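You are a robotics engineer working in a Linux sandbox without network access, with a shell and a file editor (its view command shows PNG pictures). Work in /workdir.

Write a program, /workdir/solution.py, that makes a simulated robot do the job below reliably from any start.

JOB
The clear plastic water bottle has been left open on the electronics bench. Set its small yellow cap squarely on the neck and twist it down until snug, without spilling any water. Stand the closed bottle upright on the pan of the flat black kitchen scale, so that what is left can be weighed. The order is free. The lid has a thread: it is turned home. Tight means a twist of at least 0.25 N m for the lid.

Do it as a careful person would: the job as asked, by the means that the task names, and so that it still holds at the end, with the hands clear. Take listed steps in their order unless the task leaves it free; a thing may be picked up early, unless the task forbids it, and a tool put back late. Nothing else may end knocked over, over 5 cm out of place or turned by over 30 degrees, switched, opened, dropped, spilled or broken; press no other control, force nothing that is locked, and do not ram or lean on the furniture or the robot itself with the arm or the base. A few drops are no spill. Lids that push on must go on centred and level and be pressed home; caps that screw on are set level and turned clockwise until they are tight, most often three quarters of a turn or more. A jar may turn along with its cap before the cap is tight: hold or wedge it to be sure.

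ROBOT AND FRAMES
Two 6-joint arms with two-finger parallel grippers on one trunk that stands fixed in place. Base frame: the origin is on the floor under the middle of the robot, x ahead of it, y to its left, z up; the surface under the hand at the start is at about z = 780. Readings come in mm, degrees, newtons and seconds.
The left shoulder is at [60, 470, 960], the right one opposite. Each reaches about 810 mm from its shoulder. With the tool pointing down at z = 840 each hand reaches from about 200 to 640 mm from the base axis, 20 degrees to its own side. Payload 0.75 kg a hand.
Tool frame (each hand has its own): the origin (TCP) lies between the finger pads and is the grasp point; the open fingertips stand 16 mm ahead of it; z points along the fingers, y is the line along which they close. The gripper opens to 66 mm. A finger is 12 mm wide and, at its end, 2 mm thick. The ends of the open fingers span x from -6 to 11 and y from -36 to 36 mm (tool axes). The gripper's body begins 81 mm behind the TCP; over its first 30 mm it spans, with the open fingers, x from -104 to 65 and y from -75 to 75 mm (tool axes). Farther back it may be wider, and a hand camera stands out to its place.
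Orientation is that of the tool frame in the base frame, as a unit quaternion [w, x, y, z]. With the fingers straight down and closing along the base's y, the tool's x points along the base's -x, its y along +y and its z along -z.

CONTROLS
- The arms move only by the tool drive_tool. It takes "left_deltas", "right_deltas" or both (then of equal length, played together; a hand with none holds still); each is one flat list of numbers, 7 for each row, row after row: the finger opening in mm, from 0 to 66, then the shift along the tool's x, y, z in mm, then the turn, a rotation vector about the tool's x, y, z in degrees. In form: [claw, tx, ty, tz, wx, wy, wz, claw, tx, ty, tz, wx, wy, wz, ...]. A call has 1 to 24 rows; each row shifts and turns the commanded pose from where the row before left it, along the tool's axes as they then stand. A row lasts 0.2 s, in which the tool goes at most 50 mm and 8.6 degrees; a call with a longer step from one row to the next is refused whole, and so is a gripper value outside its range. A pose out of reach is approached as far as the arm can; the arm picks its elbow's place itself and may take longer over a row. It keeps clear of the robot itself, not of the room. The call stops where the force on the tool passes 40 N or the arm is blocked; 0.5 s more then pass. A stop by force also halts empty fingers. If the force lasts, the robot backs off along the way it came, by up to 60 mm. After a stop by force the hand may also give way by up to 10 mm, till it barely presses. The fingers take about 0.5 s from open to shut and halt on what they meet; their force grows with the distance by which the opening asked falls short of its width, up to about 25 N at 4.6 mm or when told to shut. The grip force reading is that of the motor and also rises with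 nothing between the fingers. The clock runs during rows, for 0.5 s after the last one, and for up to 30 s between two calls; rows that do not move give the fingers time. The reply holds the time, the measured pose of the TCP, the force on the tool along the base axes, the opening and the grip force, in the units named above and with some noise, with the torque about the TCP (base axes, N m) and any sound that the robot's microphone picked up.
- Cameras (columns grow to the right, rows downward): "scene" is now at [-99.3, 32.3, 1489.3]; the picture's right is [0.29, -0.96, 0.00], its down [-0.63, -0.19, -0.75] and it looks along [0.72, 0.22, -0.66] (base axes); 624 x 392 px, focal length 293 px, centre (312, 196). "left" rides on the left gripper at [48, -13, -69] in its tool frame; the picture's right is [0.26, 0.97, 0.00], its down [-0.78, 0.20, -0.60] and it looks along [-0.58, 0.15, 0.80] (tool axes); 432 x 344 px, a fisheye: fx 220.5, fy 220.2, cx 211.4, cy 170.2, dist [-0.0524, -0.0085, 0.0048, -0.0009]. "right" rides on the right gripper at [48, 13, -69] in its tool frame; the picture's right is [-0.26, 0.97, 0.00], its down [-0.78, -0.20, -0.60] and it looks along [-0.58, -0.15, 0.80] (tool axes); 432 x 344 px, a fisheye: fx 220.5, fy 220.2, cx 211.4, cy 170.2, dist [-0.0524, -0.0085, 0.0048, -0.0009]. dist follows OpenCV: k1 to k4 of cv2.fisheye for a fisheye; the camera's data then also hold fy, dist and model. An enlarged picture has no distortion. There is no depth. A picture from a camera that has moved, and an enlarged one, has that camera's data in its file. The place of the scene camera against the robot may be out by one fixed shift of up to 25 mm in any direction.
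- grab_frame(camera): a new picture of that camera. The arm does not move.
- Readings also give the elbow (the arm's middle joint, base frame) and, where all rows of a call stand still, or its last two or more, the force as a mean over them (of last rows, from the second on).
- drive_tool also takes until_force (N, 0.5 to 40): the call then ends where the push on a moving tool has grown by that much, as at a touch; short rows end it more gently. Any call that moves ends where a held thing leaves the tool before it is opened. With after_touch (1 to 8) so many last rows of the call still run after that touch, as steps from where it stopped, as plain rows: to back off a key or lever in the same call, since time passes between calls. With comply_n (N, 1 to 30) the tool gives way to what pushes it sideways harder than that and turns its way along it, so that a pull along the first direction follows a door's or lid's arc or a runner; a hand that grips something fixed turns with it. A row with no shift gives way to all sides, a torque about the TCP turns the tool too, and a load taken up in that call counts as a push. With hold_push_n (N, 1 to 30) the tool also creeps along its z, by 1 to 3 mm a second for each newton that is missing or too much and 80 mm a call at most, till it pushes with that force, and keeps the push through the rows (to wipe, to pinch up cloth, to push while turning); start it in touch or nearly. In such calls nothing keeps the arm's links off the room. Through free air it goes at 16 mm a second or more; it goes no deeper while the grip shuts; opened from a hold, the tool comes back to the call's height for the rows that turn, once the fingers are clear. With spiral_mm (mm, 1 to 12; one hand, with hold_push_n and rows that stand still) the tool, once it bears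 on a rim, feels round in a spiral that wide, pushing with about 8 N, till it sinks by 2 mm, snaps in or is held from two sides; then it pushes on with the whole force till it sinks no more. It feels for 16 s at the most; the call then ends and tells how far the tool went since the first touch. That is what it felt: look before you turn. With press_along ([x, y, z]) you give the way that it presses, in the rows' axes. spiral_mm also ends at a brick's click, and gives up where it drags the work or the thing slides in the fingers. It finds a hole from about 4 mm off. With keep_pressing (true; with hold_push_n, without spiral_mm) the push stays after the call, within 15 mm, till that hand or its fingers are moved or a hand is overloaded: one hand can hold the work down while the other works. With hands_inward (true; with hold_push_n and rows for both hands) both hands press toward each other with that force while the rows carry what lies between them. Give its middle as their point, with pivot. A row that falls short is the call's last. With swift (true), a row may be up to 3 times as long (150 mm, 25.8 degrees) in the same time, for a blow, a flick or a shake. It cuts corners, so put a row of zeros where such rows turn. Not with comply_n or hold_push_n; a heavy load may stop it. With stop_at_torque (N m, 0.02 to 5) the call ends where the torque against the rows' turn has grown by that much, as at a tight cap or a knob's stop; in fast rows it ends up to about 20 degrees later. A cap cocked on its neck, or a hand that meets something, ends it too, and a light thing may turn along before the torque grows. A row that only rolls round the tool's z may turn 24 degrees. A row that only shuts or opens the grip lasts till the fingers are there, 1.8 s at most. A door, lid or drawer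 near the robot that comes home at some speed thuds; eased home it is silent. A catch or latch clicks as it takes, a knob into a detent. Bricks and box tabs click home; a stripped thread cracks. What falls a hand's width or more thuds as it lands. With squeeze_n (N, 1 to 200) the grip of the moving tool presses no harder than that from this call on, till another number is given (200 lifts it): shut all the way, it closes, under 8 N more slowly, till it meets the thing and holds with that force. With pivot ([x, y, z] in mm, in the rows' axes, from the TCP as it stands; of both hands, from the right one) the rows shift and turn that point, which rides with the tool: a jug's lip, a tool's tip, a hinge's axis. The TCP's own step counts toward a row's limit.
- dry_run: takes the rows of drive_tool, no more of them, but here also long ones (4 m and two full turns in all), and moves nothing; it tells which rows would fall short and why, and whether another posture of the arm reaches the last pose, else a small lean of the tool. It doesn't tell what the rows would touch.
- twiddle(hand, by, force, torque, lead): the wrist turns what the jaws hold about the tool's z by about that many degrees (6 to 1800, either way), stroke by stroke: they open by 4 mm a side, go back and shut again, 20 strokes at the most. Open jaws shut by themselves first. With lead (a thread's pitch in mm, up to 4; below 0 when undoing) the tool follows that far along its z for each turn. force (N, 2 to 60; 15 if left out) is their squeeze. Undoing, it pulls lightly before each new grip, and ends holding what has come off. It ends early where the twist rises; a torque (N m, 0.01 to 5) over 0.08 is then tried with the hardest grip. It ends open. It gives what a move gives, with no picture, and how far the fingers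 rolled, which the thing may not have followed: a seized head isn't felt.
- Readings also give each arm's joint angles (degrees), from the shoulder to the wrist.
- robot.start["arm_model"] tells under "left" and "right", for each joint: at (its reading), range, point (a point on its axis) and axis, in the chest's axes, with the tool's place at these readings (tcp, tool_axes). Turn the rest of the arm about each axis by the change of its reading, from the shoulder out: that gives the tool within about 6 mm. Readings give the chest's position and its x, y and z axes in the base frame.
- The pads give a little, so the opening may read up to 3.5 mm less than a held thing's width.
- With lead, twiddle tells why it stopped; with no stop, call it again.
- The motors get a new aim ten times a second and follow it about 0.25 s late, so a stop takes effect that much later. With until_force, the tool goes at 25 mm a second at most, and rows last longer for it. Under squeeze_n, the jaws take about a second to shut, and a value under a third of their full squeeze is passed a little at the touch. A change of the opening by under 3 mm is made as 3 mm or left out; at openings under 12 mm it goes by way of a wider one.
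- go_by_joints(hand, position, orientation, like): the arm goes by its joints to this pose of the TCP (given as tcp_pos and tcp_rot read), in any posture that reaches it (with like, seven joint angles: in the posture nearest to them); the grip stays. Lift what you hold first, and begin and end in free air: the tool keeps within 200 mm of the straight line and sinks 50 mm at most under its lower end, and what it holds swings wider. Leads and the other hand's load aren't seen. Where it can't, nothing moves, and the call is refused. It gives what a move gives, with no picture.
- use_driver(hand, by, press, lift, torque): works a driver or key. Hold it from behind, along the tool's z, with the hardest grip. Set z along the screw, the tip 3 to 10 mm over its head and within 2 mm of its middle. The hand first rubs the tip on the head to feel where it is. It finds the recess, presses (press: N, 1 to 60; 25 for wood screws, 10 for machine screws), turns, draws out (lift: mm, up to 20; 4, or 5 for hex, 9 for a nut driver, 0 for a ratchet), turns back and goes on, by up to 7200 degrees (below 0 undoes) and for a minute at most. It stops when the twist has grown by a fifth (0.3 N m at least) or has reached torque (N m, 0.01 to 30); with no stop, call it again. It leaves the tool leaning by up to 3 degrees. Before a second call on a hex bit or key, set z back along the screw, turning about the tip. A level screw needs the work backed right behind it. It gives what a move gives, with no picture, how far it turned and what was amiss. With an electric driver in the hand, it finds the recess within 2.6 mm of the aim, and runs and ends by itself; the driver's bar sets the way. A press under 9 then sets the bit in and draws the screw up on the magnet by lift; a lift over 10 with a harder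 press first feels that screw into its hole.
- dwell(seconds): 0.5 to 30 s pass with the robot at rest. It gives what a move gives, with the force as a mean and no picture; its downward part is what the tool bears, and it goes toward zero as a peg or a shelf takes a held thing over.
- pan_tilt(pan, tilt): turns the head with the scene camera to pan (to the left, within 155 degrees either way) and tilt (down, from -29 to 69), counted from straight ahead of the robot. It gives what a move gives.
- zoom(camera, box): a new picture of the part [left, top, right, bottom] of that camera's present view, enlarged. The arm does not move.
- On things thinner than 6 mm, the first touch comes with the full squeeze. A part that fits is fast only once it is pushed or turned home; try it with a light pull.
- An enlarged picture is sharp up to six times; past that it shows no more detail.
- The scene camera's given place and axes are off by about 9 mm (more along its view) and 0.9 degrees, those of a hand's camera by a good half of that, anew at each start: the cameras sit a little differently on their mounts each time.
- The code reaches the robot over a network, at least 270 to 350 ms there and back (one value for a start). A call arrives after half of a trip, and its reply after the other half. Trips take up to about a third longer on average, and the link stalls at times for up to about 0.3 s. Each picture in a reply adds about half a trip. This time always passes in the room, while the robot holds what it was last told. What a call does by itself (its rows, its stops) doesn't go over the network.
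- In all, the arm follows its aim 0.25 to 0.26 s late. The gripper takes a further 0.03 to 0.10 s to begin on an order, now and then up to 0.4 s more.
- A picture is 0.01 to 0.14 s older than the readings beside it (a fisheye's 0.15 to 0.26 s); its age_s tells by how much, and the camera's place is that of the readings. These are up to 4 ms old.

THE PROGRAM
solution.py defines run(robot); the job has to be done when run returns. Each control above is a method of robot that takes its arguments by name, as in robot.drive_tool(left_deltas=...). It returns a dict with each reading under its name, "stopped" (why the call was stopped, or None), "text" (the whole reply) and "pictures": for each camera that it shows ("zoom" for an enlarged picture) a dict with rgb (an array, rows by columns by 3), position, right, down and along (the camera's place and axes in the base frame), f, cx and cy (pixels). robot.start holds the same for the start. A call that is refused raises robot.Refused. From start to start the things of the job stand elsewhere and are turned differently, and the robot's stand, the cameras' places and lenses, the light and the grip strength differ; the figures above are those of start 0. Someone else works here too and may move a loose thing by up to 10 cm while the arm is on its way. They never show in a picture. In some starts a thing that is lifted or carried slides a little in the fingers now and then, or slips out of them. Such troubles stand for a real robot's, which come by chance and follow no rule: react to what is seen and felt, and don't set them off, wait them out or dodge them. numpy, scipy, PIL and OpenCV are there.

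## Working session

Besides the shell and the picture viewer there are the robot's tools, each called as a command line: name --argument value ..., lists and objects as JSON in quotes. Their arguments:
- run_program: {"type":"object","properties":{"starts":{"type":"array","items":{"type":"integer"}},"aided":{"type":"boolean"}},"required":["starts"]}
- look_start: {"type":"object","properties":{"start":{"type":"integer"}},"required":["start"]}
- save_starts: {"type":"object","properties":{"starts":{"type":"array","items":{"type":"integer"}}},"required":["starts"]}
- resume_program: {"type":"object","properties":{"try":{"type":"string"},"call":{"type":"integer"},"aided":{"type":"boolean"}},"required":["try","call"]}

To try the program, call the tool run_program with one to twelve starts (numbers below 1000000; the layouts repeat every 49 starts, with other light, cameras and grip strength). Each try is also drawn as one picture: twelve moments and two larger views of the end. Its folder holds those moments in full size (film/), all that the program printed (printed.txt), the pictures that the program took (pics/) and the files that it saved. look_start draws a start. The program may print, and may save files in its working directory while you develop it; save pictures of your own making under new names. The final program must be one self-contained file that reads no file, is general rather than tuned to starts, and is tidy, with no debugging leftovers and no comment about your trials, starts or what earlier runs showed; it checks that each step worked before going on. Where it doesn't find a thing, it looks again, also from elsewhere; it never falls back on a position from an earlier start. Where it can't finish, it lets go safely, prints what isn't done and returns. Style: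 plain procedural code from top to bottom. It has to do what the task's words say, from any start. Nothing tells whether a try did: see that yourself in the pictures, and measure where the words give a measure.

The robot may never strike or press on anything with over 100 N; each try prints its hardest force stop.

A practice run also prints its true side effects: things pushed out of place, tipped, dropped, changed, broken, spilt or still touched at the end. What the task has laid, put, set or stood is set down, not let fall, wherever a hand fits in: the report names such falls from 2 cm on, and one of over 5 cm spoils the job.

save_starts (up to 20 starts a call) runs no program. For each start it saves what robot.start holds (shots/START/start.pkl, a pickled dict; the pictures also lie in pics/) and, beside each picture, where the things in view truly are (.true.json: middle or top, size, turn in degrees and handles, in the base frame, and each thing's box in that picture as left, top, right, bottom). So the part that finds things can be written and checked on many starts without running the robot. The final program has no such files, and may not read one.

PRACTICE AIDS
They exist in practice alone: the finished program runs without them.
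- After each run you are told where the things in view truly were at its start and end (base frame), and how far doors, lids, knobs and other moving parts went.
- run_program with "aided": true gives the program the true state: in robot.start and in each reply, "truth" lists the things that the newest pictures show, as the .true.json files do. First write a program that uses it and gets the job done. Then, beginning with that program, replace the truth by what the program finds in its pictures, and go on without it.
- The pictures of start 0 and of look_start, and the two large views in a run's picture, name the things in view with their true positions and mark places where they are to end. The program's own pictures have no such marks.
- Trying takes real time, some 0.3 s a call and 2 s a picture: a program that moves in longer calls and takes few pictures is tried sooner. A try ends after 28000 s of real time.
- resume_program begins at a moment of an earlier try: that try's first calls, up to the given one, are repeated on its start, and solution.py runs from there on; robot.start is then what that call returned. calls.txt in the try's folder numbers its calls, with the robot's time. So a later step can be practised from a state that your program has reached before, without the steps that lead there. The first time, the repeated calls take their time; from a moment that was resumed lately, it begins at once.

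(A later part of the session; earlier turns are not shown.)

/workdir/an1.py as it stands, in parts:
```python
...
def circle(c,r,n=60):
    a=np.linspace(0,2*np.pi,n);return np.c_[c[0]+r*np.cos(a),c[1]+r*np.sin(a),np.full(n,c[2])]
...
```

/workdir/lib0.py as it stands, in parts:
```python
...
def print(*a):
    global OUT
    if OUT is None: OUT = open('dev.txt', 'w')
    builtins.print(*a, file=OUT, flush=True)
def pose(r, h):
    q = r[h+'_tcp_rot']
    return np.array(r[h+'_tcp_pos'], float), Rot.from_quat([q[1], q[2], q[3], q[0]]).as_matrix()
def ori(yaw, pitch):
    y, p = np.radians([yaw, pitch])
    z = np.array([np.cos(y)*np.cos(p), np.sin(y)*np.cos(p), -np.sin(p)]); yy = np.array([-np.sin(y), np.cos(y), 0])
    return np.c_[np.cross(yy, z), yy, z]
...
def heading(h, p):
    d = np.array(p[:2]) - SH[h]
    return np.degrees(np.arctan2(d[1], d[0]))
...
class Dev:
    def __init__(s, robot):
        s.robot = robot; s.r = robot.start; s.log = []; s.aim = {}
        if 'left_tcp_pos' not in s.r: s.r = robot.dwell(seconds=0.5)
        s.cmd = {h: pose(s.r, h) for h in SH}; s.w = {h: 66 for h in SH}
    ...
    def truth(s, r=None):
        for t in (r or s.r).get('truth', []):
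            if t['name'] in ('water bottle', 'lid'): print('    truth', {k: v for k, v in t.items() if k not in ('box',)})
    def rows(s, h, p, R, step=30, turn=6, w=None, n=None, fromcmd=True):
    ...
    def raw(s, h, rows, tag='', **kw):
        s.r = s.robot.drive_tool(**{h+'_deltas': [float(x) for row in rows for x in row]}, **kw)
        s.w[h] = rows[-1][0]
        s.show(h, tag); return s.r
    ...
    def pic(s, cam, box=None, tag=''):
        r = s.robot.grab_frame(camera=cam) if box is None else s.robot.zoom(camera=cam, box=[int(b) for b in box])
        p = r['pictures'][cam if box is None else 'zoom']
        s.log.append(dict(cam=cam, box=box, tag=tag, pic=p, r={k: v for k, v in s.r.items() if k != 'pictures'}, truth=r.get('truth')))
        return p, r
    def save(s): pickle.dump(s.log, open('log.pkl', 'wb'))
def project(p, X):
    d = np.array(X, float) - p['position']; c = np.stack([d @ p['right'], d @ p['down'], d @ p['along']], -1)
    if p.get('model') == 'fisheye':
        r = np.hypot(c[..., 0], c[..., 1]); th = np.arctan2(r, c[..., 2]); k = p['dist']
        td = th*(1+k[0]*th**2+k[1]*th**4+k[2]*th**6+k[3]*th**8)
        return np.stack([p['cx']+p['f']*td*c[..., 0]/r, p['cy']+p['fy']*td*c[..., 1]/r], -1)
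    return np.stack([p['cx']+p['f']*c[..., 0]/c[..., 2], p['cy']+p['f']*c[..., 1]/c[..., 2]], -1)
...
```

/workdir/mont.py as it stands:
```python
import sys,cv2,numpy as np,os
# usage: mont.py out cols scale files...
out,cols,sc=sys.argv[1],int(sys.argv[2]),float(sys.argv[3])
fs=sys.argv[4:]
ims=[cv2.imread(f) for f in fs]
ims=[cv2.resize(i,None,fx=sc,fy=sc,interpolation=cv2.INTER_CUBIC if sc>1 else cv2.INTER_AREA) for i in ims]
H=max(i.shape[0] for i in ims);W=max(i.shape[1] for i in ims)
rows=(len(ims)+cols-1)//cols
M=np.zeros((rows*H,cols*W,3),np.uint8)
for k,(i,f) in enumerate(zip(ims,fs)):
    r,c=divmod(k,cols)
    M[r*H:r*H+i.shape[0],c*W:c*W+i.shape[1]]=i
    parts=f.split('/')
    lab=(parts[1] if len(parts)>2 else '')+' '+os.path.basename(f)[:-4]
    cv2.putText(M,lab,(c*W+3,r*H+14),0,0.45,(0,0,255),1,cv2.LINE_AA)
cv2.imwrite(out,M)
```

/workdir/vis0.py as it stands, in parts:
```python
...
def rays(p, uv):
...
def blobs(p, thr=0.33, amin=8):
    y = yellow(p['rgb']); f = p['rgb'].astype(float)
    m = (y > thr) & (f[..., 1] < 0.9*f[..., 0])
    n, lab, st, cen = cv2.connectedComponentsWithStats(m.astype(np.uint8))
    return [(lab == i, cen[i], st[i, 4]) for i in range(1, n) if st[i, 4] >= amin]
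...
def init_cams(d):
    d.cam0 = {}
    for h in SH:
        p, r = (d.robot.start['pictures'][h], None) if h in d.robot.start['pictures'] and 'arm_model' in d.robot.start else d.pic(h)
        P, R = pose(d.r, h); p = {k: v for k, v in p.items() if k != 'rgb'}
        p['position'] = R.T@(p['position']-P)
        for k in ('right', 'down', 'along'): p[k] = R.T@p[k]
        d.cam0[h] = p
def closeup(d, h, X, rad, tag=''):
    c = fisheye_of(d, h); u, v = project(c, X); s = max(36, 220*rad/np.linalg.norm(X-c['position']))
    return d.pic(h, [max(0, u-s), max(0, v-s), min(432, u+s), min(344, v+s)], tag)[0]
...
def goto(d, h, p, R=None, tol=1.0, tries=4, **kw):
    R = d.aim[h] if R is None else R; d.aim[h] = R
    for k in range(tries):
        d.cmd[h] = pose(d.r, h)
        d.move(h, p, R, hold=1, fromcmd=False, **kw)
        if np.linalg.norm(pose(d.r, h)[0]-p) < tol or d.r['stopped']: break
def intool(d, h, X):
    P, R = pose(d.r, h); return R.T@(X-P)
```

```bash
cd /workdir; cut -c1-190 runs/006_start0/dev.txt; python3 mont.py view/m.png 5 0.62 $(ls runs/006_start0/pics/*.png | tail -n +4 | awk 'NR<=17||NR>=22')
```

```text
 t=2.1 right p=[ 301.8 -326.5 1097.6] err=[ 1.8  3.5 -2.4] rerr=[-0.1  0.9 -0.1] F=[11.5, 6.9, 7.9] T=[-0.16, 0.33, -0.01] w=66.0 g=0.0 stop=None
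j t=6.2 left p=[ 367.5  142.9 1022.8] err=[  1.5  -2.  -14.2] rerr=[1.6 1.5 0. ] F=[8.2, -8.5, -5.1] T=[0.35, 0.26, -0.06] w=66.0 g=0.1 stop=None
    q [46.8, -0.5, 0.0, 140.6, 0.1, -47.8, -0.1]
 t=10.4 left p=[376.9 132.6 995.2] err=[-2.8  2.2  8.2] rerr=[-0.6 -0.6 -0.1] F=[-7.9, 6.3, 6.5] T=[0.37, 0.34, 0.12] w=66.0 g=0.1 stop=None
ring [492.7  56.6 980.3] [30.7 13.6  3.3]
 t=12.3 left p=[ 430.6  122.8 1011.6] err=[-0.4  0.7  1.3] rerr=[-0.5 -0.3  0.1] F=[-9.6, 6.6, 2.7] T=[-0.36, -0.26, 0.04] w=66.0 g=0.1 stop=None
 t=13.6 left p=[ 431.   122.4 1008.4] err=[ 0.   0.3 -1.9] rerr=[0.2 0.3 0.2] F=[-8.4, 5.6, 1.6] T=[-0.3, -0.21, 0.05] w=66.0 g=0.0 stop=None
ring [487.7  55.4 980.9] [25.7 12.4  3.9]
 t=17.4 left p=[440.1 107.2 960.8] err=[ 0.4  0.8 -0.1] rerr=[0.3 0.7 0.3] F=[-6.2, 7.3, 6.3] T=[0.37, 0.32, -0.09] w=66.0 g=0.1 stop=None
ring [487.3  55.8 982.2] [25.3 12.8  5.2] [-22.   -1.   68.9]
 t=21.2 left p=[467.1  76.9 964.2] err=[ 0.3 -0.8  2. ] rerr=[-0.1 -0.4 -0.2] F=[-7.8, 8.8, 4.8] T=[0.08, -0.02, -0.1] w=66.0 g=0.0 stop=None
 t=22.5 left p=[467.3  76.7 962. ] err=[ 0.5 -1.  -0.2] rerr=[-0.2 -0.4 -0.1] F=[-3.1, 1.9, 7.5] T=[0.33, 0.37, 0.06] w=66.0 g=0.0 stop=None
ring [485.7  54.8 984.2] [23.7 11.8  7.2] [-22.   -1.6  28.6]
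 t=26.1 left p=[485.7  55.9 964.1] err=[ 0.   1.1 -0.1] rerr=[ 0.  -0.1 -0.2] F=[-8.8, 9.2, 3.8] T=[-0.26, -0.35, -0.12] w=66.0 g=0.1 stop=None
ring [481.2  56.9 979.7] [19.2 13.9  2.7] [-15.5  -2.6  -4. ]
grip t=35.3 left p=[484.6  53.2 963.8] err=[-1.1 -1.6 -0.4] rerr=[ 0.1 -0.1 -0.3] F=[-4.7, 3.1, 2.9] T=[-0.18, -0.14, 0.05] w=32.0 g=13.0 stop=None
    truth {'name': 'water bottle', 'centre': [464.0, 44.0, 887.0], 'size': [64.0, 64.0, 213.0], 'yaw': 107.0, 'tilt': 1, 'foot_top_z': [780.0, 994.0]}
    truth {'name': 'lid', 'centre': [450.0, -100.0, 786.0], 'size': [32.0, 32.0, 13.0], 'yaw': -90.0, 'tilt': 0, 'foot_top_z': [780.0, 793.0]}
ring [492.4  52.7 994.6] [30.4  9.7 17.6] [-30.8   5.5   5.7]
grip t=38.1 left p=[485.1  53.4 963.8] err=[-0.6 -1.4 -0.4] rerr=[ 0.1 -0.  -0. ] F=[-1.8, 0.2, 3.7] T=[-0.03, 0.0, 0.09] w=31.8 g=24.7 stop=None
    truth {'name': 'water bottle', 'centre': [464.0, 44.0, 887.0], 'size': [64.0, 64.0, 213.0], 'yaw': 107.0, 'tilt': 1, 'foot_top_z': [780.0, 994.0]}
    truth {'name': 'lid', 'centre': [450.0, -100.0, 786.0], 'size': [32.0, 32.0, 13.0], 'yaw': -90.0, 'tilt': 0, 'foot_top_z': [780.0, 793.0]}
ring [492.9  53.3 994.8] [30.9 10.3 17.8] [-31.    5.7   5.4]
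lift t=40.1 left p=[485.1  53.2 963.7] err=[-0.6 -1.6 -0.5] rerr=[ 0.8  0.8 -0.2] F=[3.8, -5.0, -6.4] T=[-0.35, -0.29, 0.06] w=31.8 g=25.0 stop=None
    truth {'name': 'water bottle', 'centre': [464.0, 44.0, 887.0], 'size': [64.0, 64.0, 213.0], 'yaw': 107.0, 'tilt': 1, 'foot_top_z': [780.0, 994.0]}
    truth {'name': 'lid', 'centre': [450.0, -100.0, 786.0], 'size': [32.0, 32.0, 13.0], 'yaw': -90.0, 'tilt': 0, 'foot_top_z': [780.0, 793.0]}
lift t=42.0 left p=[485.   53.4 963.7] err=[-0.7 -1.4 -0.5] rerr=[ 1.6  1.8 -0. ] F=[4.0, -3.7, -12.2] T=[-0.46, -0.28, -0.03] w=31.8 g=24.8 stop=None
    truth {'name': 'water bottle', 'centre': [464.0, 45.0, 887.0], 'size': [64.0, 64.0, 213.0], 'yaw': 107.0, 'tilt': 1, 'foot_top_z': [780.0, 995.0]}
    truth {'name': 'lid', 'centre': [450.0, -100.0, 786.0], 'size': [32.0, 32.0, 13.0], 'yaw': -90.0, 'tilt': 0, 'foot_top_z': [780.0, 793.0]}
lift t=44.0 left p=[484.8  54.1 965.7] err=[-0.9 -0.7  1.5] rerr=[ 2.5  2.5 -0.1] F=[4.5, -4.7, -15.5] T=[-0.35, -0.29, 0.02] w=31.6 g=23.8 stop=None
    truth {'name': 'water bottle', 'centre': [464.0, 46.0, 890.0], 'size': [64.0, 64.0, 213.0], 'yaw': 108.0, 'tilt': 1, 'foot_top_z': [782.0, 997.0]}
    truth {'name': 'lid', 'centre': [450.0, -100.0, 786.0], 'size': [32.0, 32.0, 13.0], 'yaw': -90.0, 'tilt': 0, 'foot_top_z': [780.0, 793.0]}
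lift t=46.0 left p=[484.5  54.5 976.9] err=[-1.2 -0.3 12.7] rerr=[ 2.7  2.6 -0.1] F=[1.7, -2.7, -16.2] T=[-0.38, -0.34, 0.06] w=31.6 g=24.5 stop=None
    truth {'name': 'water bottle', 'centre': [464.0, 47.0, 900.0], 'size': [64.0, 64.0, 213.0], 'yaw': 108.0, 'tilt': 1, 'foot_top_z': [793.0, 1008.0]}
    truth {'name': 'lid', 'centre': [450.0, -100.0, 786.0], 'size': [32.0, 32.0, 13.0], 'yaw': -90.0, 'tilt': 0, 'foot_top_z': [780.0, 793.0]}
lift t=47.9 left p=[484.9  54.3 987.5] err=[-0.8 -0.5 23.3] rerr=[ 2.9  2.7 -0.1] F=[-0.7, -0.7, -15.6] T=[-0.36, -0.33, 0.03] w=31.6 g=24.0 stop=None
    truth {'name': 'water bottle', 'centre': [464.0, 47.0, 911.0], 'size': [64.0, 64.0, 213.0], 'yaw': 108.0, 'tilt': 1, 'foot_top_z': [804.0, 1018.0]}
    truth {'name': 'lid', 'centre': [450.0, -100.0, 786.0], 'size': [32.0, 32.0, 13.0], 'yaw': -90.0, 'tilt': 0, 'foot_top_z': [780.0, 793.0]}
ring [ 493.3   53.4 1019.1] [31.3 10.4 42.1] [-32.    5.5   4.2]
```

View /workdir/view/m.png

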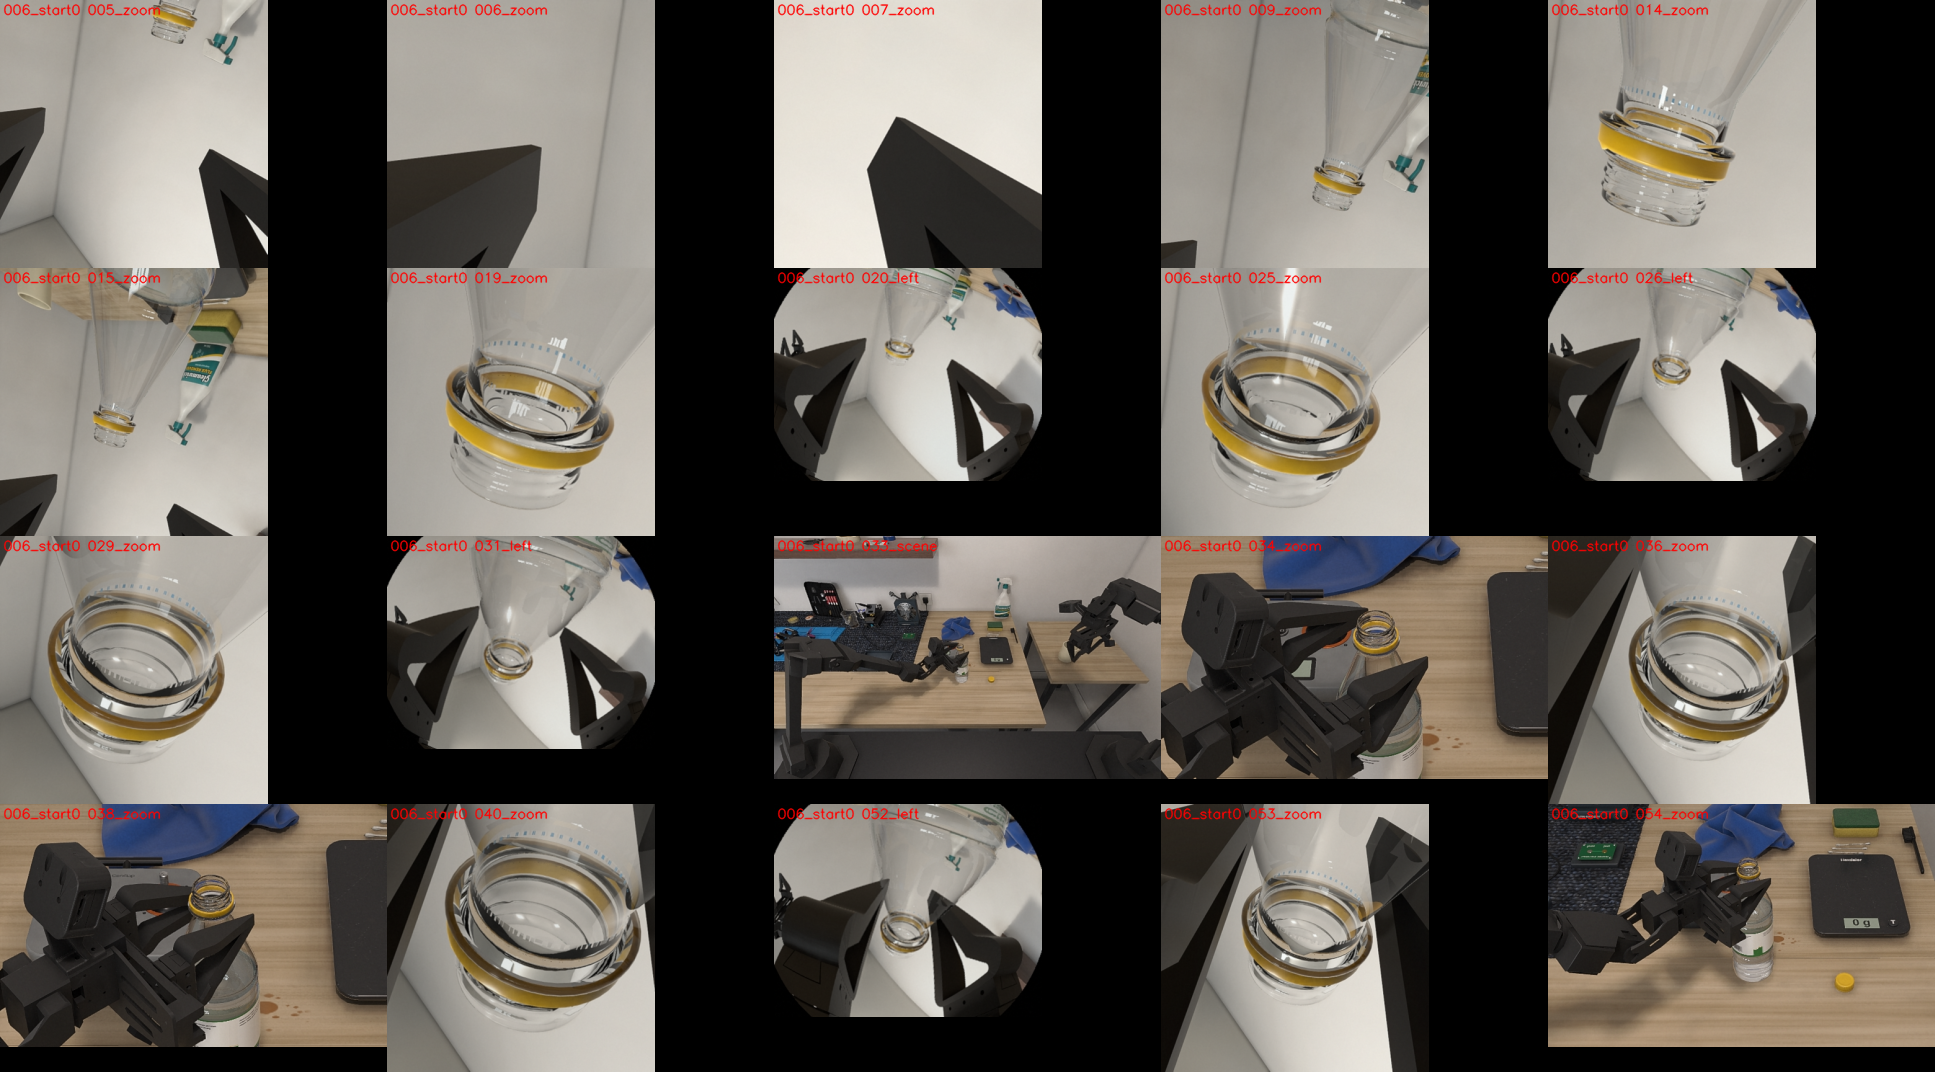

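```bash
cd /workdir; cat >> vis0.py <<'EOF'
CAP = [(15.8, 0), (15.8, 11.5), (14.6, 13)]
def lathe(prof, c, axis=(0, 0, 1), n=72):
    a = np.array(axis, float); a /= np.linalg.norm(a)
    e = np.cross(a, [1, 0, 0] if abs(a[0]) < .9 else [0, 1, 0]); e /= np.linalg.norm(e); g = np.cross(a, e)
    t = np.linspace(0, 2*np.pi, n, endpoint=False)[:, None]
    return np.vstack([c+z*a+r*(np.cos(t)*e+np.sin(t)*g) for r, z in prof])
ANG = np.linspace(0, 2*np.pi, 90, endpoint=False); DIRS = np.c_[np.cos(ANG), np.sin(ANG)]
def outline(p, m):
    cs, _ = cv2.findContours(m.astype(np.uint8), cv2.RETR_EXTERNAL, cv2.CHAIN_APPROX_NONE)
    c = np.vstack(cs)[:, 0].astype(float)
    h = (c@DIRS.T).max(0); near = (c@DIRS.T-h).max(1) > -2.5
    v = cv2.erode(p['rgb'].max(2), np.ones((9, 9), np.uint8))[c[:, 1].astype(int), c[:, 0].astype(int)]
    H, W = m.shape
    return c[near & (v > 0.42*np.median(p['rgb'].max(2)[m])) & (c[:, 0] > 1) & (c[:, 1] > 1) & (c[:, 0] < W-2) & (c[:, 1] < H-2)]
def fit(p, pts, prof, X, axis=(0, 0, 1), tilt=False):
    axis = np.array(axis, float)
    def res(x):
        a = axis+np.r_[x[3:5], 0] if tilt else axis
        h = (project(p, lathe(prof, x[:3], a))@DIRS.T).max(0)
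        return (pts@DIRS.T-h).max(1)+0.5
    x = np.r_[X, 0, 0] if tilt else np.array(X, float)
    for sc in (8, 1.2):
        x = least_squares(res, x, loss='cauchy', f_scale=sc, x_scale=[1, 1, 1, .05, .05][:len(x)]).x
    r = res(x)
    return x, np.median(abs(r)), np.mean(abs(r) < 2.5)
def cap_in(p, X, tilt=False, axis=(0, 0, 1)):
    bl = blobs(p, 0.40, 40)
    if not bl: return None
    m, c, a = max(bl, key=lambda b: b[2])
    pts = outline(p, m)
    X0 = p['position']+rays(p, c)*np.linalg.norm(X-p['position'])-[0, 0, 6.5]
    return fit(p, pts, CAP, X0, axis, tilt)+(pts,)
EOF
cat > an3.py <<'EOF'
exec(open('lib0.py').read()+open('vis0.py').read()); from builtins import print
np.set_printoptions(precision=2)
ims=[]
for run,idx in [('004_start0',[5,9])]+[(f'005_start{s}',[14]) for s in (0,3,7,17)]:
    L=pickle.load(open(f'runs/{run}/log.pkl','rb'))
    for i in idx:
        p=L[i]['pic'];C=np.array([t for t in L[i]['truth'] if t['name']=='lid'][0]['centre'])-[0,0,6]
        x,med,inl,pts=cap_in(p,C);x2=cap_in(p,C,True)
        print(run,i,x-C,round(med,2),round(inl,2),'| tilt',x2[0][:3]-C,np.degrees(x2[0][3:]),round(x2[1],2))
        im=p['rgb'].copy()
        for q in pts: im[int(q[1]),int(q[0])]=(0,0,255)
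        cv2.polylines(im,[(cv2.convexHull(project(p,lathe(CAP,x)).astype(np.float32))*16).astype(np.int32)],True,(255,0,0),1,cv2.LINE_AA,4)
        cv2.imwrite(f'view/o{len(ims):02d}.png',im[:,:,::-1]);ims.append(im)
EOF
rm view/o*.png; python3 an3.py; python3 mont.py view/m.png 3 1.2 view/o*.png
```

```text
004_start0 5 [-2.19 -0.31  2.95] 0.41 0.92 | tilt [-0.79  1.77  5.33] [-19.31 -20.74] 0.58
004_start0 9 [-2.22 -0.57  3.92] 0.57 0.93 | tilt [-2.46 -0.19  3.84] [ 2.75 -2.97] 0.38
005_start0 14 [-2.31 -0.49  2.89] 0.36 0.92 | tilt [-0.71  1.57  5.3 ] [-21.11 -21.03] 0.64
005_start3 14 [0.83 2.47 6.11] 0.31 0.95 | tilt [0.95 2.83 6.07] [-1.9  -3.18] 0.3
005_start7 14 [-0.82  7.2  -0.65] 0.35 0.92 | tilt [-0.58  7.72 -0.98] [-2.58 -4.49] 0.33
005_start17 14 [ 16.95  -6.12 -13.48] 0.49 0.97 | tilt [ 17.25  -6.41 -13.1 ] [-5.94  1.27] 0.36
```

View /workdir/view/m.png

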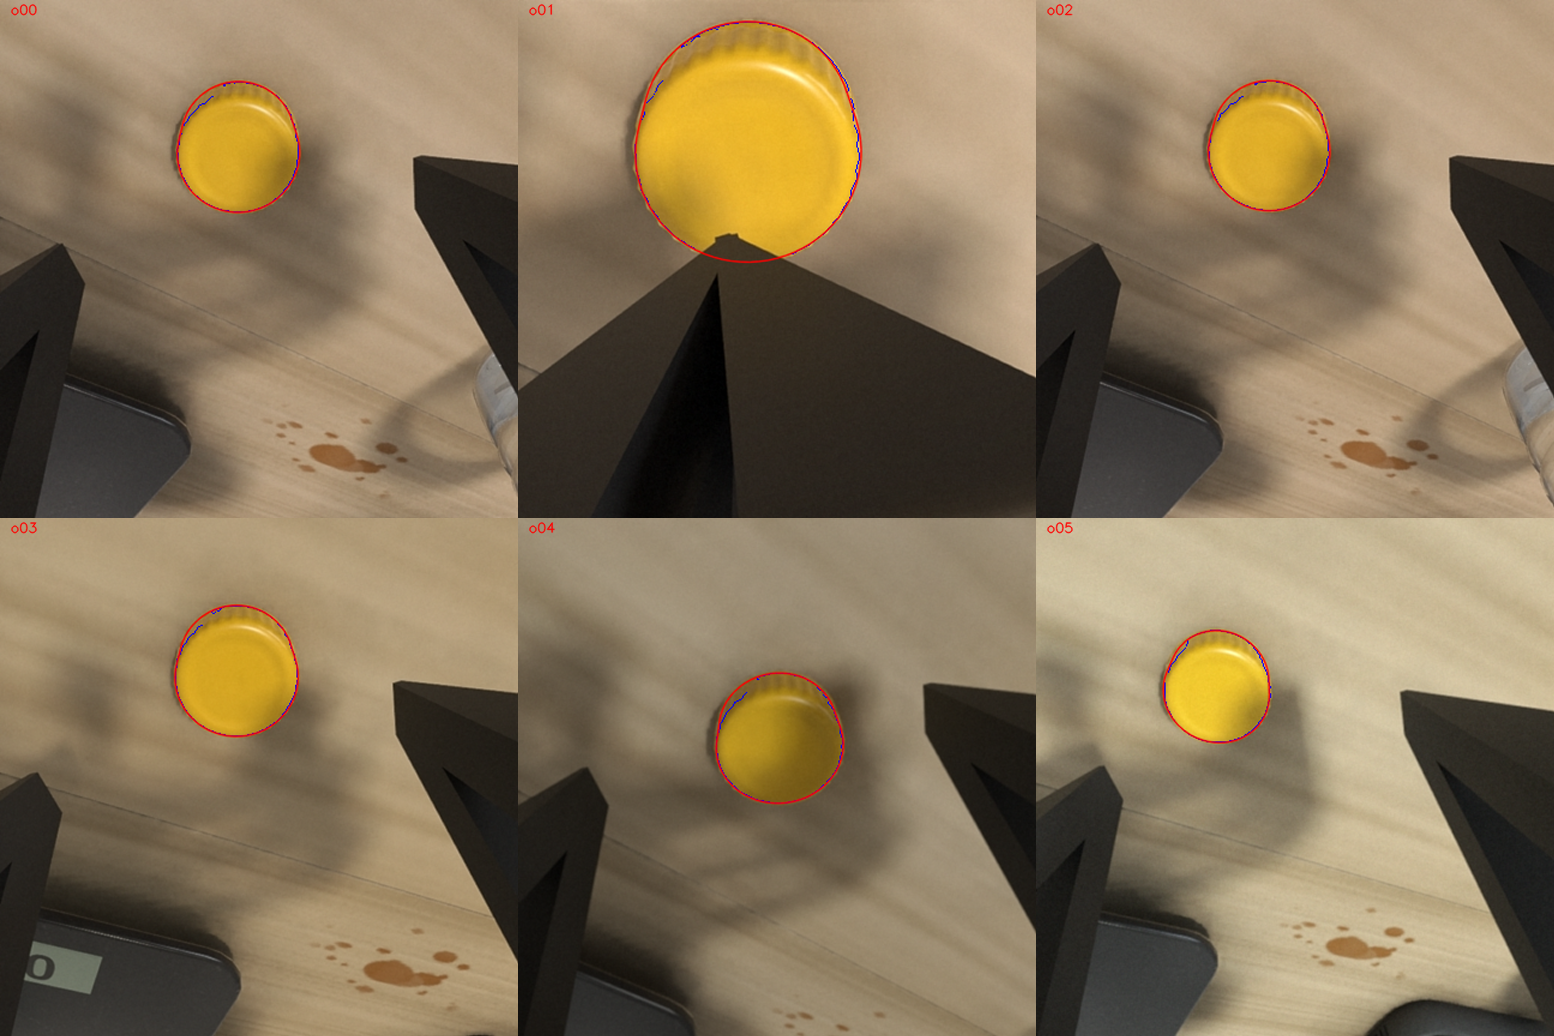

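```bash
cd /workdir; cat > an4.py <<'EOF'
exec(open('lib0.py').read()+open('vis0.py').read()); from builtins import print
np.set_printoptions(precision=2)
def corners(p,P,R,w):
    v=cv2.GaussianBlur(p['rgb'].astype(np.float32).mean(2),(0,0),0.6);out=[]
    for s in (-1,1):
        tip=project(p,P+R@[0,s*w/2,16]);seed=project(p,P+R@[3,s*(w/2+6),-4])
        rad=p['f']*0.2
        yy,xx=np.mgrid[:v.shape[0],:v.shape[1]];win=np.hypot(xx-tip[0],yy-tip[1])<rad
        lo,hi=np.percentile(v[win],[8,70]);m=((v<(lo+hi)/2)&win).astype(np.uint8)
        n,lab,st,_=cv2.connectedComponentsWithStats(m);m=lab==1+st[1:,4].argmax()
        vv,uu=np.nonzero(m);q=np.c_[uu,vv].astype(float)
        ex=project(p,P+R@[6,s*w/2,16])-project(p,P+R@[-6,s*w/2,16]);ex/=np.linalg.norm(ex)
        nn=np.array([-ex[1],ex[0]]);nn*=np.sign(nn@(project(p,P+R@[0,0,16])-tip))
        for k in (0.6,-0.22):
            dd=nn+k*ex;t=q@dd;out.append(q[t>t.max()-0.7].mean(0))
    return np.array(out)
k=0
for run,idx in [('006_start0',[0])]+[(f'005_start{s}',[2,4,14]) for s in (0,3,7,17)]:
    L=pickle.load(open(f'runs/{run}/log.pkl','rb'))
    for i in idx:
        e=L[i];p=e['pic'];h=e['cam'];P,R=pose(e['r'],h);w=e['r'][h+'_width']
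        c=corners(p,P,R,w);d=rays(p,c)@R;o=R.T@(p['position']-P);res=[]
        for a,b in ((0,2),(1,3)):
            t,*_=np.linalg.lstsq(np.c_[-d[a],d[b]],[0,w,0],rcond=None);res.append(o+(t[0]*d[a]+t[1]*d[b])/2);res.append(np.linalg.norm(np.c_[-d[a],d[b]]@t-[0,w,0]).round(2))
        print(run,h,o,res[0],res[1],res[2],res[3],res[0]-res[2])
        im=p['rgb'].copy()
        for q in c: cv2.circle(im,(int(q[0]),int(q[1])),2,(255,0,0),-1)
        if i!=4: cv2.imwrite(f'view/o{k:02d}.png',im[:,:,::-1]);k+=1
EOF
rm view/o*.png; python3 an4.py; python3 mont.py view/m.png 5 0.8 view/o*.png
```

```text
006_start0 left [ 46.63 -12.3  -69.76] [ 6.07  3.13 18.13] 0.28 [-3.53  3.27 18.25] 0.06 [ 9.6  -0.14 -0.12]
005_start0 left [ 46.66 -11.94 -69.68] [ 5.98  3.36 18.18] 0.0 [-3.3   3.37 18.36] 0.15 [ 9.28 -0.02 -0.18]
005_start0 left [ 46.69 -12.17 -69.45] [ 5.79  3.19 18.31] 0.05 [-3.43  3.25 18.27] 0.19 [ 9.22 -0.06  0.04]
005_start0 right [ 48.03  11.58 -69.64] [10.74  0.77  9.1 ] 0.29 [-6.44  3.42  5.44] 17.31 [17.18 -2.65  3.65]
005_start3 left [ 46.86 -12.71 -70.03] [ 0.65 -0.4  16.99] 0.68 [-8.45 -0.33 17.09] 0.19 [ 9.11 -0.07 -0.1 ]
005_start3 left [ 46.2  -12.72 -69.75] [ 0.04 -0.24 17.26] 0.73 [-9.06 -0.17 17.37] 0.24 [ 9.1  -0.07 -0.11]
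005_start3 right [ 47.    13.1  -70.01] [10.46 -1.88  5.84] 0.71 [-6.    0.15  3.3 ] 15.11 [16.46 -2.03  2.54]
005_start7 left [ 46.51 -12.19 -69.26] [ 0.31  1.2  19.65] 0.57 [-9.26  1.24 19.72] 0.26 [ 9.56 -0.04 -0.07]
005_start7 left [ 46.43 -12.   -68.78] [ 0.48  1.28 20.05] 0.26 [-9.11  1.29 20.34] 0.21 [ 9.59 -0.02 -0.29]
005_start7 right [ 49.09  11.53 -70.27] [ 9.18  0.2  10.78] 0.18 [-0.45  0.12 10.96] 0.37 [ 9.62  0.08 -0.18]
005_start17 left [ 46.62 -12.29 -70.46] [13.6   1.28  7.22] 7.95 [-8.83 -1.89 18.75] 4.25 [ 22.43   3.17 -11.52]
005_start17 left [ 46.03 -12.65 -69.75] [ 3.76 -1.25 17.2 ] 0.55 [-5.96 -1.21 17.21] 0.4 [ 9.72 -0.04 -0.01]
005_start17 right [ 46.7   12.37 -69.75] [ 2.79 -4.75 21.17] 0.36 [-6.9  -4.78 21.42] 0.34 [ 9.69  0.03 -0.25]
```

View /workdir/view/m.png

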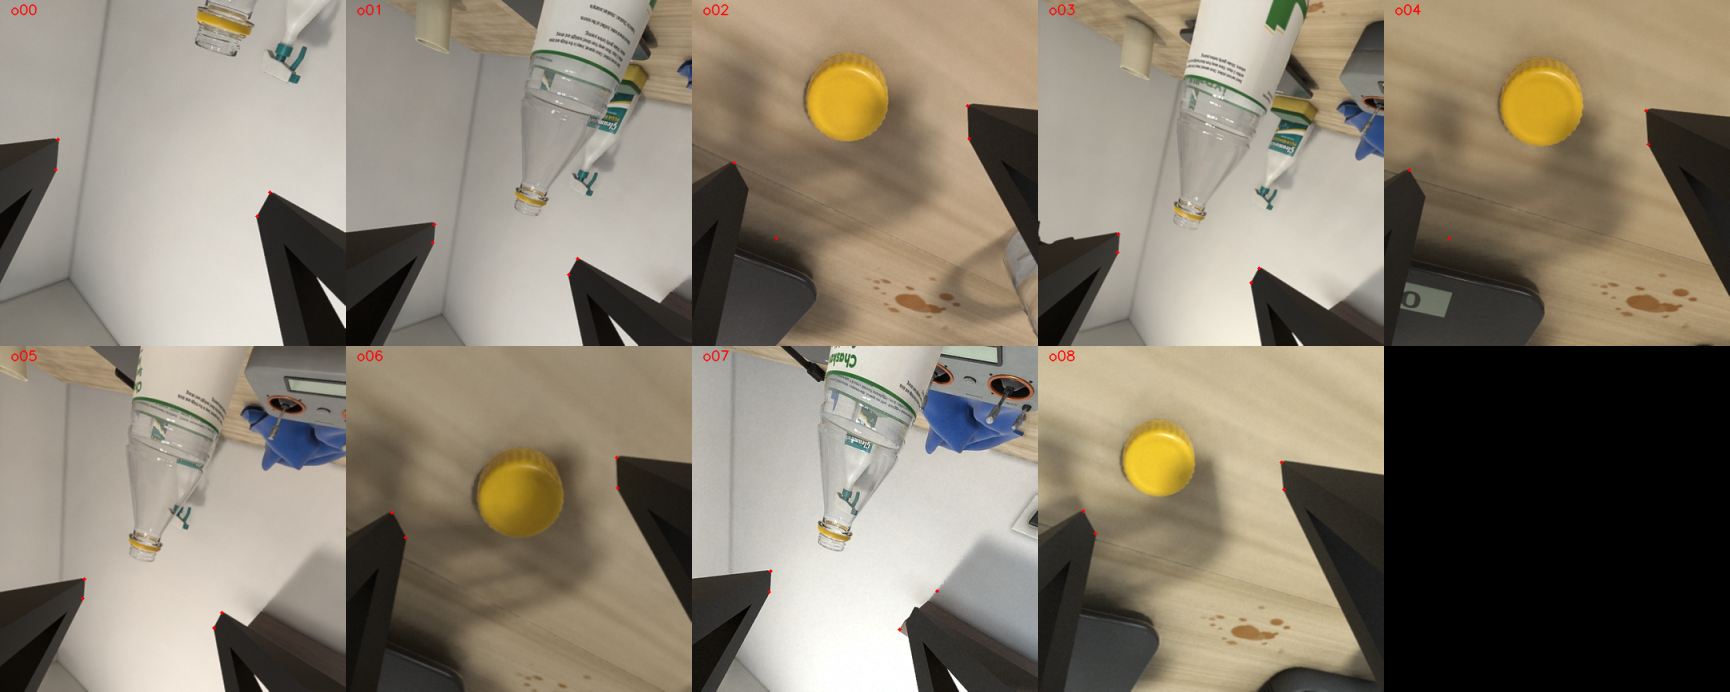

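```bash
cd /workdir; cat > an5.py <<'EOF'
exec(open('lib0.py').read()+open('vis0.py').read()); from builtins import print
np.set_printoptions(precision=2)
def edges(g,w):
    hw,a,th,b,c=g;E=[]
    for s in (-1,1):
        A=np.array([hw,s*w/2,16]);B=np.array([-hw,s*w/2,16]);A2=A+[0,s*th,0]
        E+=[(B+[-a,0,-14],B),(B,A),(A,A2),(A2,A2+[b,s*c,-14])]
    return E
data=[]
for run,i,off in [('006_start0',0,[1.3,3.2,2.2]),('005_start3',2,[-4,-.3,1]),('005_start7',2,[-4.4,1.2,3.7]),('005_start17',14,[-2,-4.8,5.2]),('005_start7',14,[4.4,.2,-5.2])]:
    e=pickle.load(open(f'runs/{run}/log.pkl','rb'))[i];p=e['pic'];h=e['cam'];P,R=pose(e['r'],h);w=e['r'][h+'_width']
    v=p['rgb'].astype(np.float32).mean(2);K=4;v=cv2.resize(v,None,fx=K,fy=K,interpolation=cv2.INTER_LINEAR);pts=[]
    for s in (-1,1):
        tip=project(p,P+R@(np.array([0,s*w/2,16])+off));yy,xx=np.mgrid[:v.shape[0],:v.shape[1]];xx=(xx+.5)/K-.5;yy=(yy+.5)/K-.5
        dd=np.hypot(xx-tip[0],yy-tip[1]);lo,hi=np.percentile(v[dd<p['f']*.13],[8,60])
        c=np.vstack(cv2.findContours((v<(lo+hi)/2).astype(np.uint8),cv2.RETR_LIST,cv2.CHAIN_APPROX_NONE)[0])[:,0]
        c=(c+.5)/K-.5;pts.append(c[np.hypot(*(c-tip).T)<p['f']*.13])
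    data.append((p,P,R,w,np.vstack(pts),off))
def res(x):
    out=[]
    for k,(p,P,R,w,pts,_) in enumerate(data):
        D=[]
        for a,b in edges(x[:5],w):
            a,b=[project(p,P+R@(q+x[5+3*k:8+3*k])) for q in (a,b)]
            t=np.clip((pts-a)@(b-a)/((b-a)@(b-a)),-1 ,2) if False else np.clip((pts-a)@(b-a)/((b-a)@(b-a)),0,1)
            D.append(np.linalg.norm(pts-a-t[:,None]*(b-a),axis=1))
        out.append(np.min(D,0))
    return np.concatenate(out)
s=least_squares(res,np.r_[4.8,1,1.5,4,4,np.concatenate([d[5] for d in data])],loss='cauchy',f_scale=.5)
print(s.x[:5],s.x[5:].reshape(-1,3),np.percentile(s.fun,[50,80,95]))
EOF
python3 an5.py
```

```text
[ 4.93  3.09  1.71  0.74 11.74] [[ 1.04  3.25  2.6 ]
 [-4.24 -0.33  1.55]
 [-4.61  1.28  4.12]
 [-2.25 -4.78  5.92]
 [ 4.3   0.15 -4.97]] [0.23 0.54 1.39]
```

```bash
cd /workdir; cat >> vis0.py <<'EOF'
def sample(img, uv):
    uv = np.asarray(uv, np.float32); sh = uv.shape[:-1]; uv = uv.reshape(-1, sh[-1], 2)
    return cv2.remap(img, uv[..., 0], uv[..., 1], cv2.INTER_LINEAR).reshape(sh)
def tips_offset(p, P, R, w):
    pts, tang = [], []
    for s in (-1, 1):
        y = s*w/2
        poly = np.array([[-7.4, y, 5], [-4.95, y, 16], [4.95, y, 16], [4.95, y+s*1.7, 16], [5.4, y+s*9.2, 7]])
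        for a, b, n in zip(poly, poly[1:], (10, 12, 0, 10)):
            for t in np.linspace(.1, .9, n):
                pts.append(a+t*(b-a)); tang.append(s*(b-a))
    pts = np.array(pts); tang = np.array(tang)
    t = project(p, P+(pts+.01*tang)@R.T)-project(p, P+pts@R.T); t /= np.linalg.norm(t, axis=1, keepdims=True)
    nrm = np.c_[-t[:, 1], t[:, 0]]
    best = np.zeros(3); axes = np.array([p['right'], p['down'], p['along']])@R
    for span, n, blur in ((9, 12, .55), (1.2, 5, .25), (.3, 4, .2)):
        k = np.linspace(-span, span, 2*n+1)
        off = best+np.stack(np.meshgrid(k, k, 1.8*k), -1).reshape(-1, 3)@axes
        uv = project(p, P+(pts+off[:, None])@R.T); px = blur*p['f']/100
        v = np.log(cv2.GaussianBlur(p['rgb'].astype(np.float32).mean(2), (0, 0), px*.8)+8)
        step = sample(v, uv+nrm*px*1.3)-sample(v, uv-nrm*px*1.3)
        sc = np.sqrt(np.clip(step, 0, None)).mean(1); i = sc.argmax(); best = off[i]
    return best, np.mean(step[i] > .15), uv[i]
def calibrate(d, h):
    p = d.pic(h, [120, 80, 320, 200] if h == 'left' else [108, 80, 308, 200], 'tips')[0]
    off, q, _ = tips_offset(p, *pose(d.r, h), d.r[h+'_width']); print('calib', h, off, q)
    d.off[h] = off
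EOF
cat > an6.py <<'EOF'
exec(open('lib0.py').read()+open('vis0.py').read()); from builtins import print
import time
np.set_printoptions(precision=2)
for run,idx in [('006_start0',[0])]+[(f'005_start{s}',[1,2,4,11,12,14]) for s in (0,3,7,17)]:
    L=pickle.load(open(f'runs/{run}/log.pkl','rb'))
    for i in idx:
        e=L[i];p=e['pic'];h=e['cam'];P,R=pose(e['r'],h);w=e['r'][h+'_width'];t=time.time()
        off,q,uv=tips_offset(p,P,R,w)
        print(run,h,p.get('model'),off,round(q,2),(P+R@off-p['position'])@np.array([p['right'],p['down'],p['along']]).T,round(time.time()-t,2))
EOF
python3 an6.py
```

```text
006_start0 left None [17.58  1.81 -5.13] 0.08 [  6.09 -13.24  70.77] 0.19
005_start0 left fisheye [-7.86 -7.63 -4.4 ] 0.12 [-9.7   4.21 84.39] 0.14
005_start0 left None [-8.64 -5.97  0.18] 0.08 [-8.38  2.47 88.87] 0.09
005_start0 left None [-8.52 -6.52 -1.9 ] 0.08 [-8.68  3.48 86.93] 0.09
005_start0 right fisheye [18.76  2.43 -8.4 ] 0.14 [ -1.41 -12.28  67.58] 0.14
005_start0 right fisheye [10.99  9.91 -5.68] 0.14 [ 7.58 -9.49 73.14] 0.22
005_start0 right None [  4.91  -8.58 -11.09] 0.05 [-8.53  2.58 74.93] 0.18
005_start3 left fisheye [-6.8   9.25 -5.05] 0.08 [ 7.61  7.2  86.29] 0.22
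005_start3 left None [ 1.    9.34 14.72] 0.05 [  9.71 -10.62  97.8 ] 0.15
005_start3 left None [-0.01  9.14 12.26] 0.03 [ 9.3  -8.75 95.79] 0.17
005_start3 right fisheye [-14.33  -4.14   9.08] 0.06 [ -0.61   3.2  101.18] 0.2
005_start3 right fisheye [-5.74 -4.05 12.6 ] 0.17 [-2.8  -5.34 99.39] 0.12
005_start3 right None [-14.53  -3.68   4.66] 0.05 [-0.43  6.57 97.97] 0.09
005_start7 left fisheye [-11.31  -6.68  -2.36] 0.12 [-9.41  6.11 87.64] 0.12
005_start7 left None [  4.52  -0.64 -18.43] 0.08 [ 0.47  4.63 66.77] 0.11
005_start7 left None [  4.67   0.34 -14.03] 0.08 [ 1.35  2.37 69.91] 0.09
005_start7 right fisheye [-3.33 -1.11  7.49] 0.16 [ 0.89 -3.51 94.43] 0.13
005_start7 right fisheye [-8.23 -5.19 13.02] 0.17 [ -2.02  -2.2  102.25] 0.12
005_start7 right None [  1.82  -9.51 -10.76] 0.05 [-8.37  5.39 78.24] 0.09
005_start17 left fisheye [-2.62 10.18 -8.15] 0.08 [ 9.23  5.67 81.66] 0.14
005_start17 left None [-18.1   -4.45   7.05] 0.11 [ -8.91   5.63 100.73] 0.12
005_start17 left None [-4.43  9.55 -2.99] 0.06 [ 8.55  3.82 86.07] 0.09
005_start17 right fisheye [-14.86   5.99   4.88] 0.06 [ 9.8   3.94 96.65] 0.12
005_start17 right fisheye [  7.68  -4.09 -13.26] 0.12 [-5.6  -0.65 70.64] 0.12
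005_start17 right None [13.78 -4.71 -4.84] 0.06 [-7.99 -9.66 73.7 ] 0.09
```

```bash
cd /workdir; sed -i 's/nrm = np.c_\[-t\[:, 1\], t\[:, 0\]\]/nrm = np.c_[t[:, 1], -t[:, 0]]/' vis0.py; python3 an6.py
```

```text
006_start0 left None [1.14 3.25 2.42] 0.97 [ 3.26 -4.72 86.54] 0.31
005_start0 left fisheye [1.34 3.   2.08] 1.0 [ 2.93 -4.61 85.9 ] 0.26
005_start0 left None [1.3  3.37 2.51] 1.0 [ 3.18 -4.72 86.44] 0.13
005_start0 left None [1.17 3.2  2.62] 1.0 [ 3.2  -4.72 86.44] 0.09
005_start0 right fisheye [ 6.08  0.67 -7.45] 0.84 [ 0.13 -2.65 75.92] 0.13
005_start0 right fisheye [ 6.08  0.85 -7.62] 0.8 [ 0.06 -2.68 75.81] 0.13
005_start0 right None [ 6.06  0.82 -6.89] 1.0 [ 0.27 -2.73 76.2 ] 0.09
005_start3 left fisheye [-4.17 -0.62  1.02] 1.0 [-1.24 -0.51 88.13] 0.12
005_start3 left None [-4.17 -0.37  1.31] 1.0 [-1.02 -0.6  88.57] 0.09
005_start3 left None [-4.79 -0.2   1.64] 0.98 [-0.96 -0.63 88.61] 0.09
005_start3 right fisheye [  5.3   -2.38 -10.3 ] 0.75 [-3.96 -0.89 74.04] 0.13
005_start3 right fisheye [  5.91  -2.21 -10.57] 0.69 [-4.02 -0.92 73.8 ] 0.13
005_start3 right None [ 5.78 -1.81 -9.99] 0.84 [-3.82 -0.82 74.22] 0.09
005_start7 left fisheye [-4.55  1.03  3.63] 1.0 [-0.25 -1.14 89.72] 0.13
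005_start7 left None [-4.59  1.29  3.89] 0.98 [ 0.01 -1.22 90.23] 0.09
005_start7 left None [-4.59  1.28  4.44] 1.0 [-0.07 -1.24 90.22] 0.09
005_start7 right fisheye [ 4.33  0.18 -5.8 ] 0.88 [ 0.22 -1.77 79.14] 0.12
005_start7 right fisheye [ 4.2   0.41 -5.85] 0.89 [ 0.23 -1.72 79.08] 0.14
005_start7 right None [ 4.39  0.21 -5.21] 1.0 [ 0.35 -1.93 79.73] 0.09
005_start17 left fisheye [-0.32 -1.3   0.92] 0.86 [-1.27 -3.88 85.87] 0.12
005_start17 left None [-0.35 -1.04  1.02] 0.84 [-1.08 -3.85 86.18] 0.09
005_start17 left None [-1.   -1.29  1.38] 0.94 [-1.05 -3.68 85.94] 0.09
005_start17 right fisheye [-1.96 -5.09  4.02] 0.86 [-4.19 -3.3  90.2 ] 0.13
005_start17 right fisheye [-2.25 -5.    4.87] 0.56 [-3.95 -3.62 91.05] 0.13
005_start17 right None [-2.08 -4.76  5.47] 0.98 [-3.97 -3.48 91.11] 0.09
```

```bash
cd /workdir; python3 - <<'EOF'
s=open('/workdir/lib0.py').read()
s=s.replace("s.aim = {}","s.aim = {}; s.off = {}")
s=s.replace("        s.log.append(dict(cam","        if cam in s.off: p = dict(p, position=p['position']-pose(s.r, cam)[1]@s.off[cam])\n        s.log.append(dict(cam")
s=s.replace("            if t['name'] in ('water bottle', 'lid'): print('    truth', {k: v for k, v in t.items() if k not in ('box',)})","            if t['name'] in ('water bottle', 'lid'): print('    truth', t['name'], t['centre'], 'yaw', t.get('yaw'), 'tilt', t.get('tilt'), t.get('foot_top_z'), {k: v for k, v in t.items() if k not in ('box', 'name', 'centre', 'yaw', 'tilt', 'size', 'foot_top_z')})")
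open('/workdir/lib0.py','w').write(s)
EOF
cat > e4.py <<'EOF'
def run(robot):
  d = Dev(robot); init_cams(d); d.off['left'] = np.array([1.2, 3.25, 2.45]); d.w['left'] = 0
  try:
    L = np.array([450, -100, 780.]); Rr = ori(heading('right', L), 90)
    goto(d, 'right', L + [0, -40, 300], Rr, tries=1)
    goto(d, 'right', L + [0, 0, 120], Rr, tries=1)
    calibrate(d, 'right')
    for up in (60, 38, 18.5):
        p = closeup(d, 'right', L+[0, 0, 6], 30, 'cap'); L, med, inl, _ = cap_in(p, L); print('cap', L, med, inl, intool(d, 'right', L))
        goto(d, 'right', L + [0, 0, up], w=48, tries=3, step=10)
    p = closeup(d, 'right', L+[0, 0, 6], 25, 'cap'); L, med, inl, _ = cap_in(p, L); print('cap', L, med, inl, intool(d, 'right', L))
    d.raw('right', [[0, 0, 0, 0, 0, 0, 0]]*8, 'grip', squeeze_n=15); d.truth()
    p = closeup(d, 'right', L+[0, 0, 6], 25, 'cap'); L, med, inl, _ = cap_in(p, L); print('cap', L, med, inl, intool(d, 'right', L))
    c = intool(d, 'right', L)
    goto(d, 'right', L + [0, 0, 100], tries=1); d.truth(d.pic('right')[1])
    goto(d, 'right', [350, -250, 1060], tries=1); d.truth(d.pic('right')[1])
    W = np.array([345, -75.])
    P, R = pose(d.r, 'left')
    dyaw = heading('left', W)-heading('left', P)
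    goto(d, 'left', np.r_[W+[20, 10], P[2]], Rot.from_euler('z', dyaw, degrees=True).as_matrix()@R, tries=1, step=8); d.truth(d.pic('left')[1])
    for k in range(7):
        d.raw('left', [[0, 3, 0, 0, 0, 0, 0]]*3, 'down'); d.truth(d.pic('left')[1])
  finally:
    d.save()
EOF
cat lib0.py vis0.py e4.py > solution.py
```

```text
(no output)
```

resume_program --try "runs/006_start0" --call 46 --aided true

```text
start 0: the program ran to its end; ended at 101 s after 40 calls; force stops 0; side effects: bottle is still touched; bottle/cap is still touched; picture: runs/007_start0/film.png
truly, at the start (base frame, mm): water bottle middle [462.0, 43.0, 886.0], turned 107.0 degrees; kitchen scale pan top [675.0, -140.0, 798.0], turned -90.0 degrees; lid middle [450.0, -100.0, 786.0], turned -90.0 degrees
truly, at the end (base frame, mm): water bottle middle [344.0, -68.0, 887.0], turned 90.0 degrees; kitchen scale pan top [675.0, -140.0, 798.0], turned -90.0 degrees; lid middle [346.0, -258.0, 1060.0], turned -90.0 degrees; kitchen scale middle [657.0, -140.0, 789.0], turned -90.0 degrees; radio transmitter middle [649.0, 140.0, 800.0], turned -90.0 degrees
truly, parts that move: pitch stick turns from 0 (shut) to 24 (open) degrees: -0 at the start, -0 to -0 on the way, -0 at the end; kitchen scale tare button slides from 0 (shut) to 2 (open) mm: -0 at the start, -0 to -0 on the way, -0 at the end; throttle stick turns from 0 (shut) to 48 (open) degrees: -0 at the start, -0 to -0 on the way, -0 at the end; arming switch turns from 0 (shut) to 40 (open) degrees: -0 at the start, -0 to -0 on the way, -0 at the end
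```

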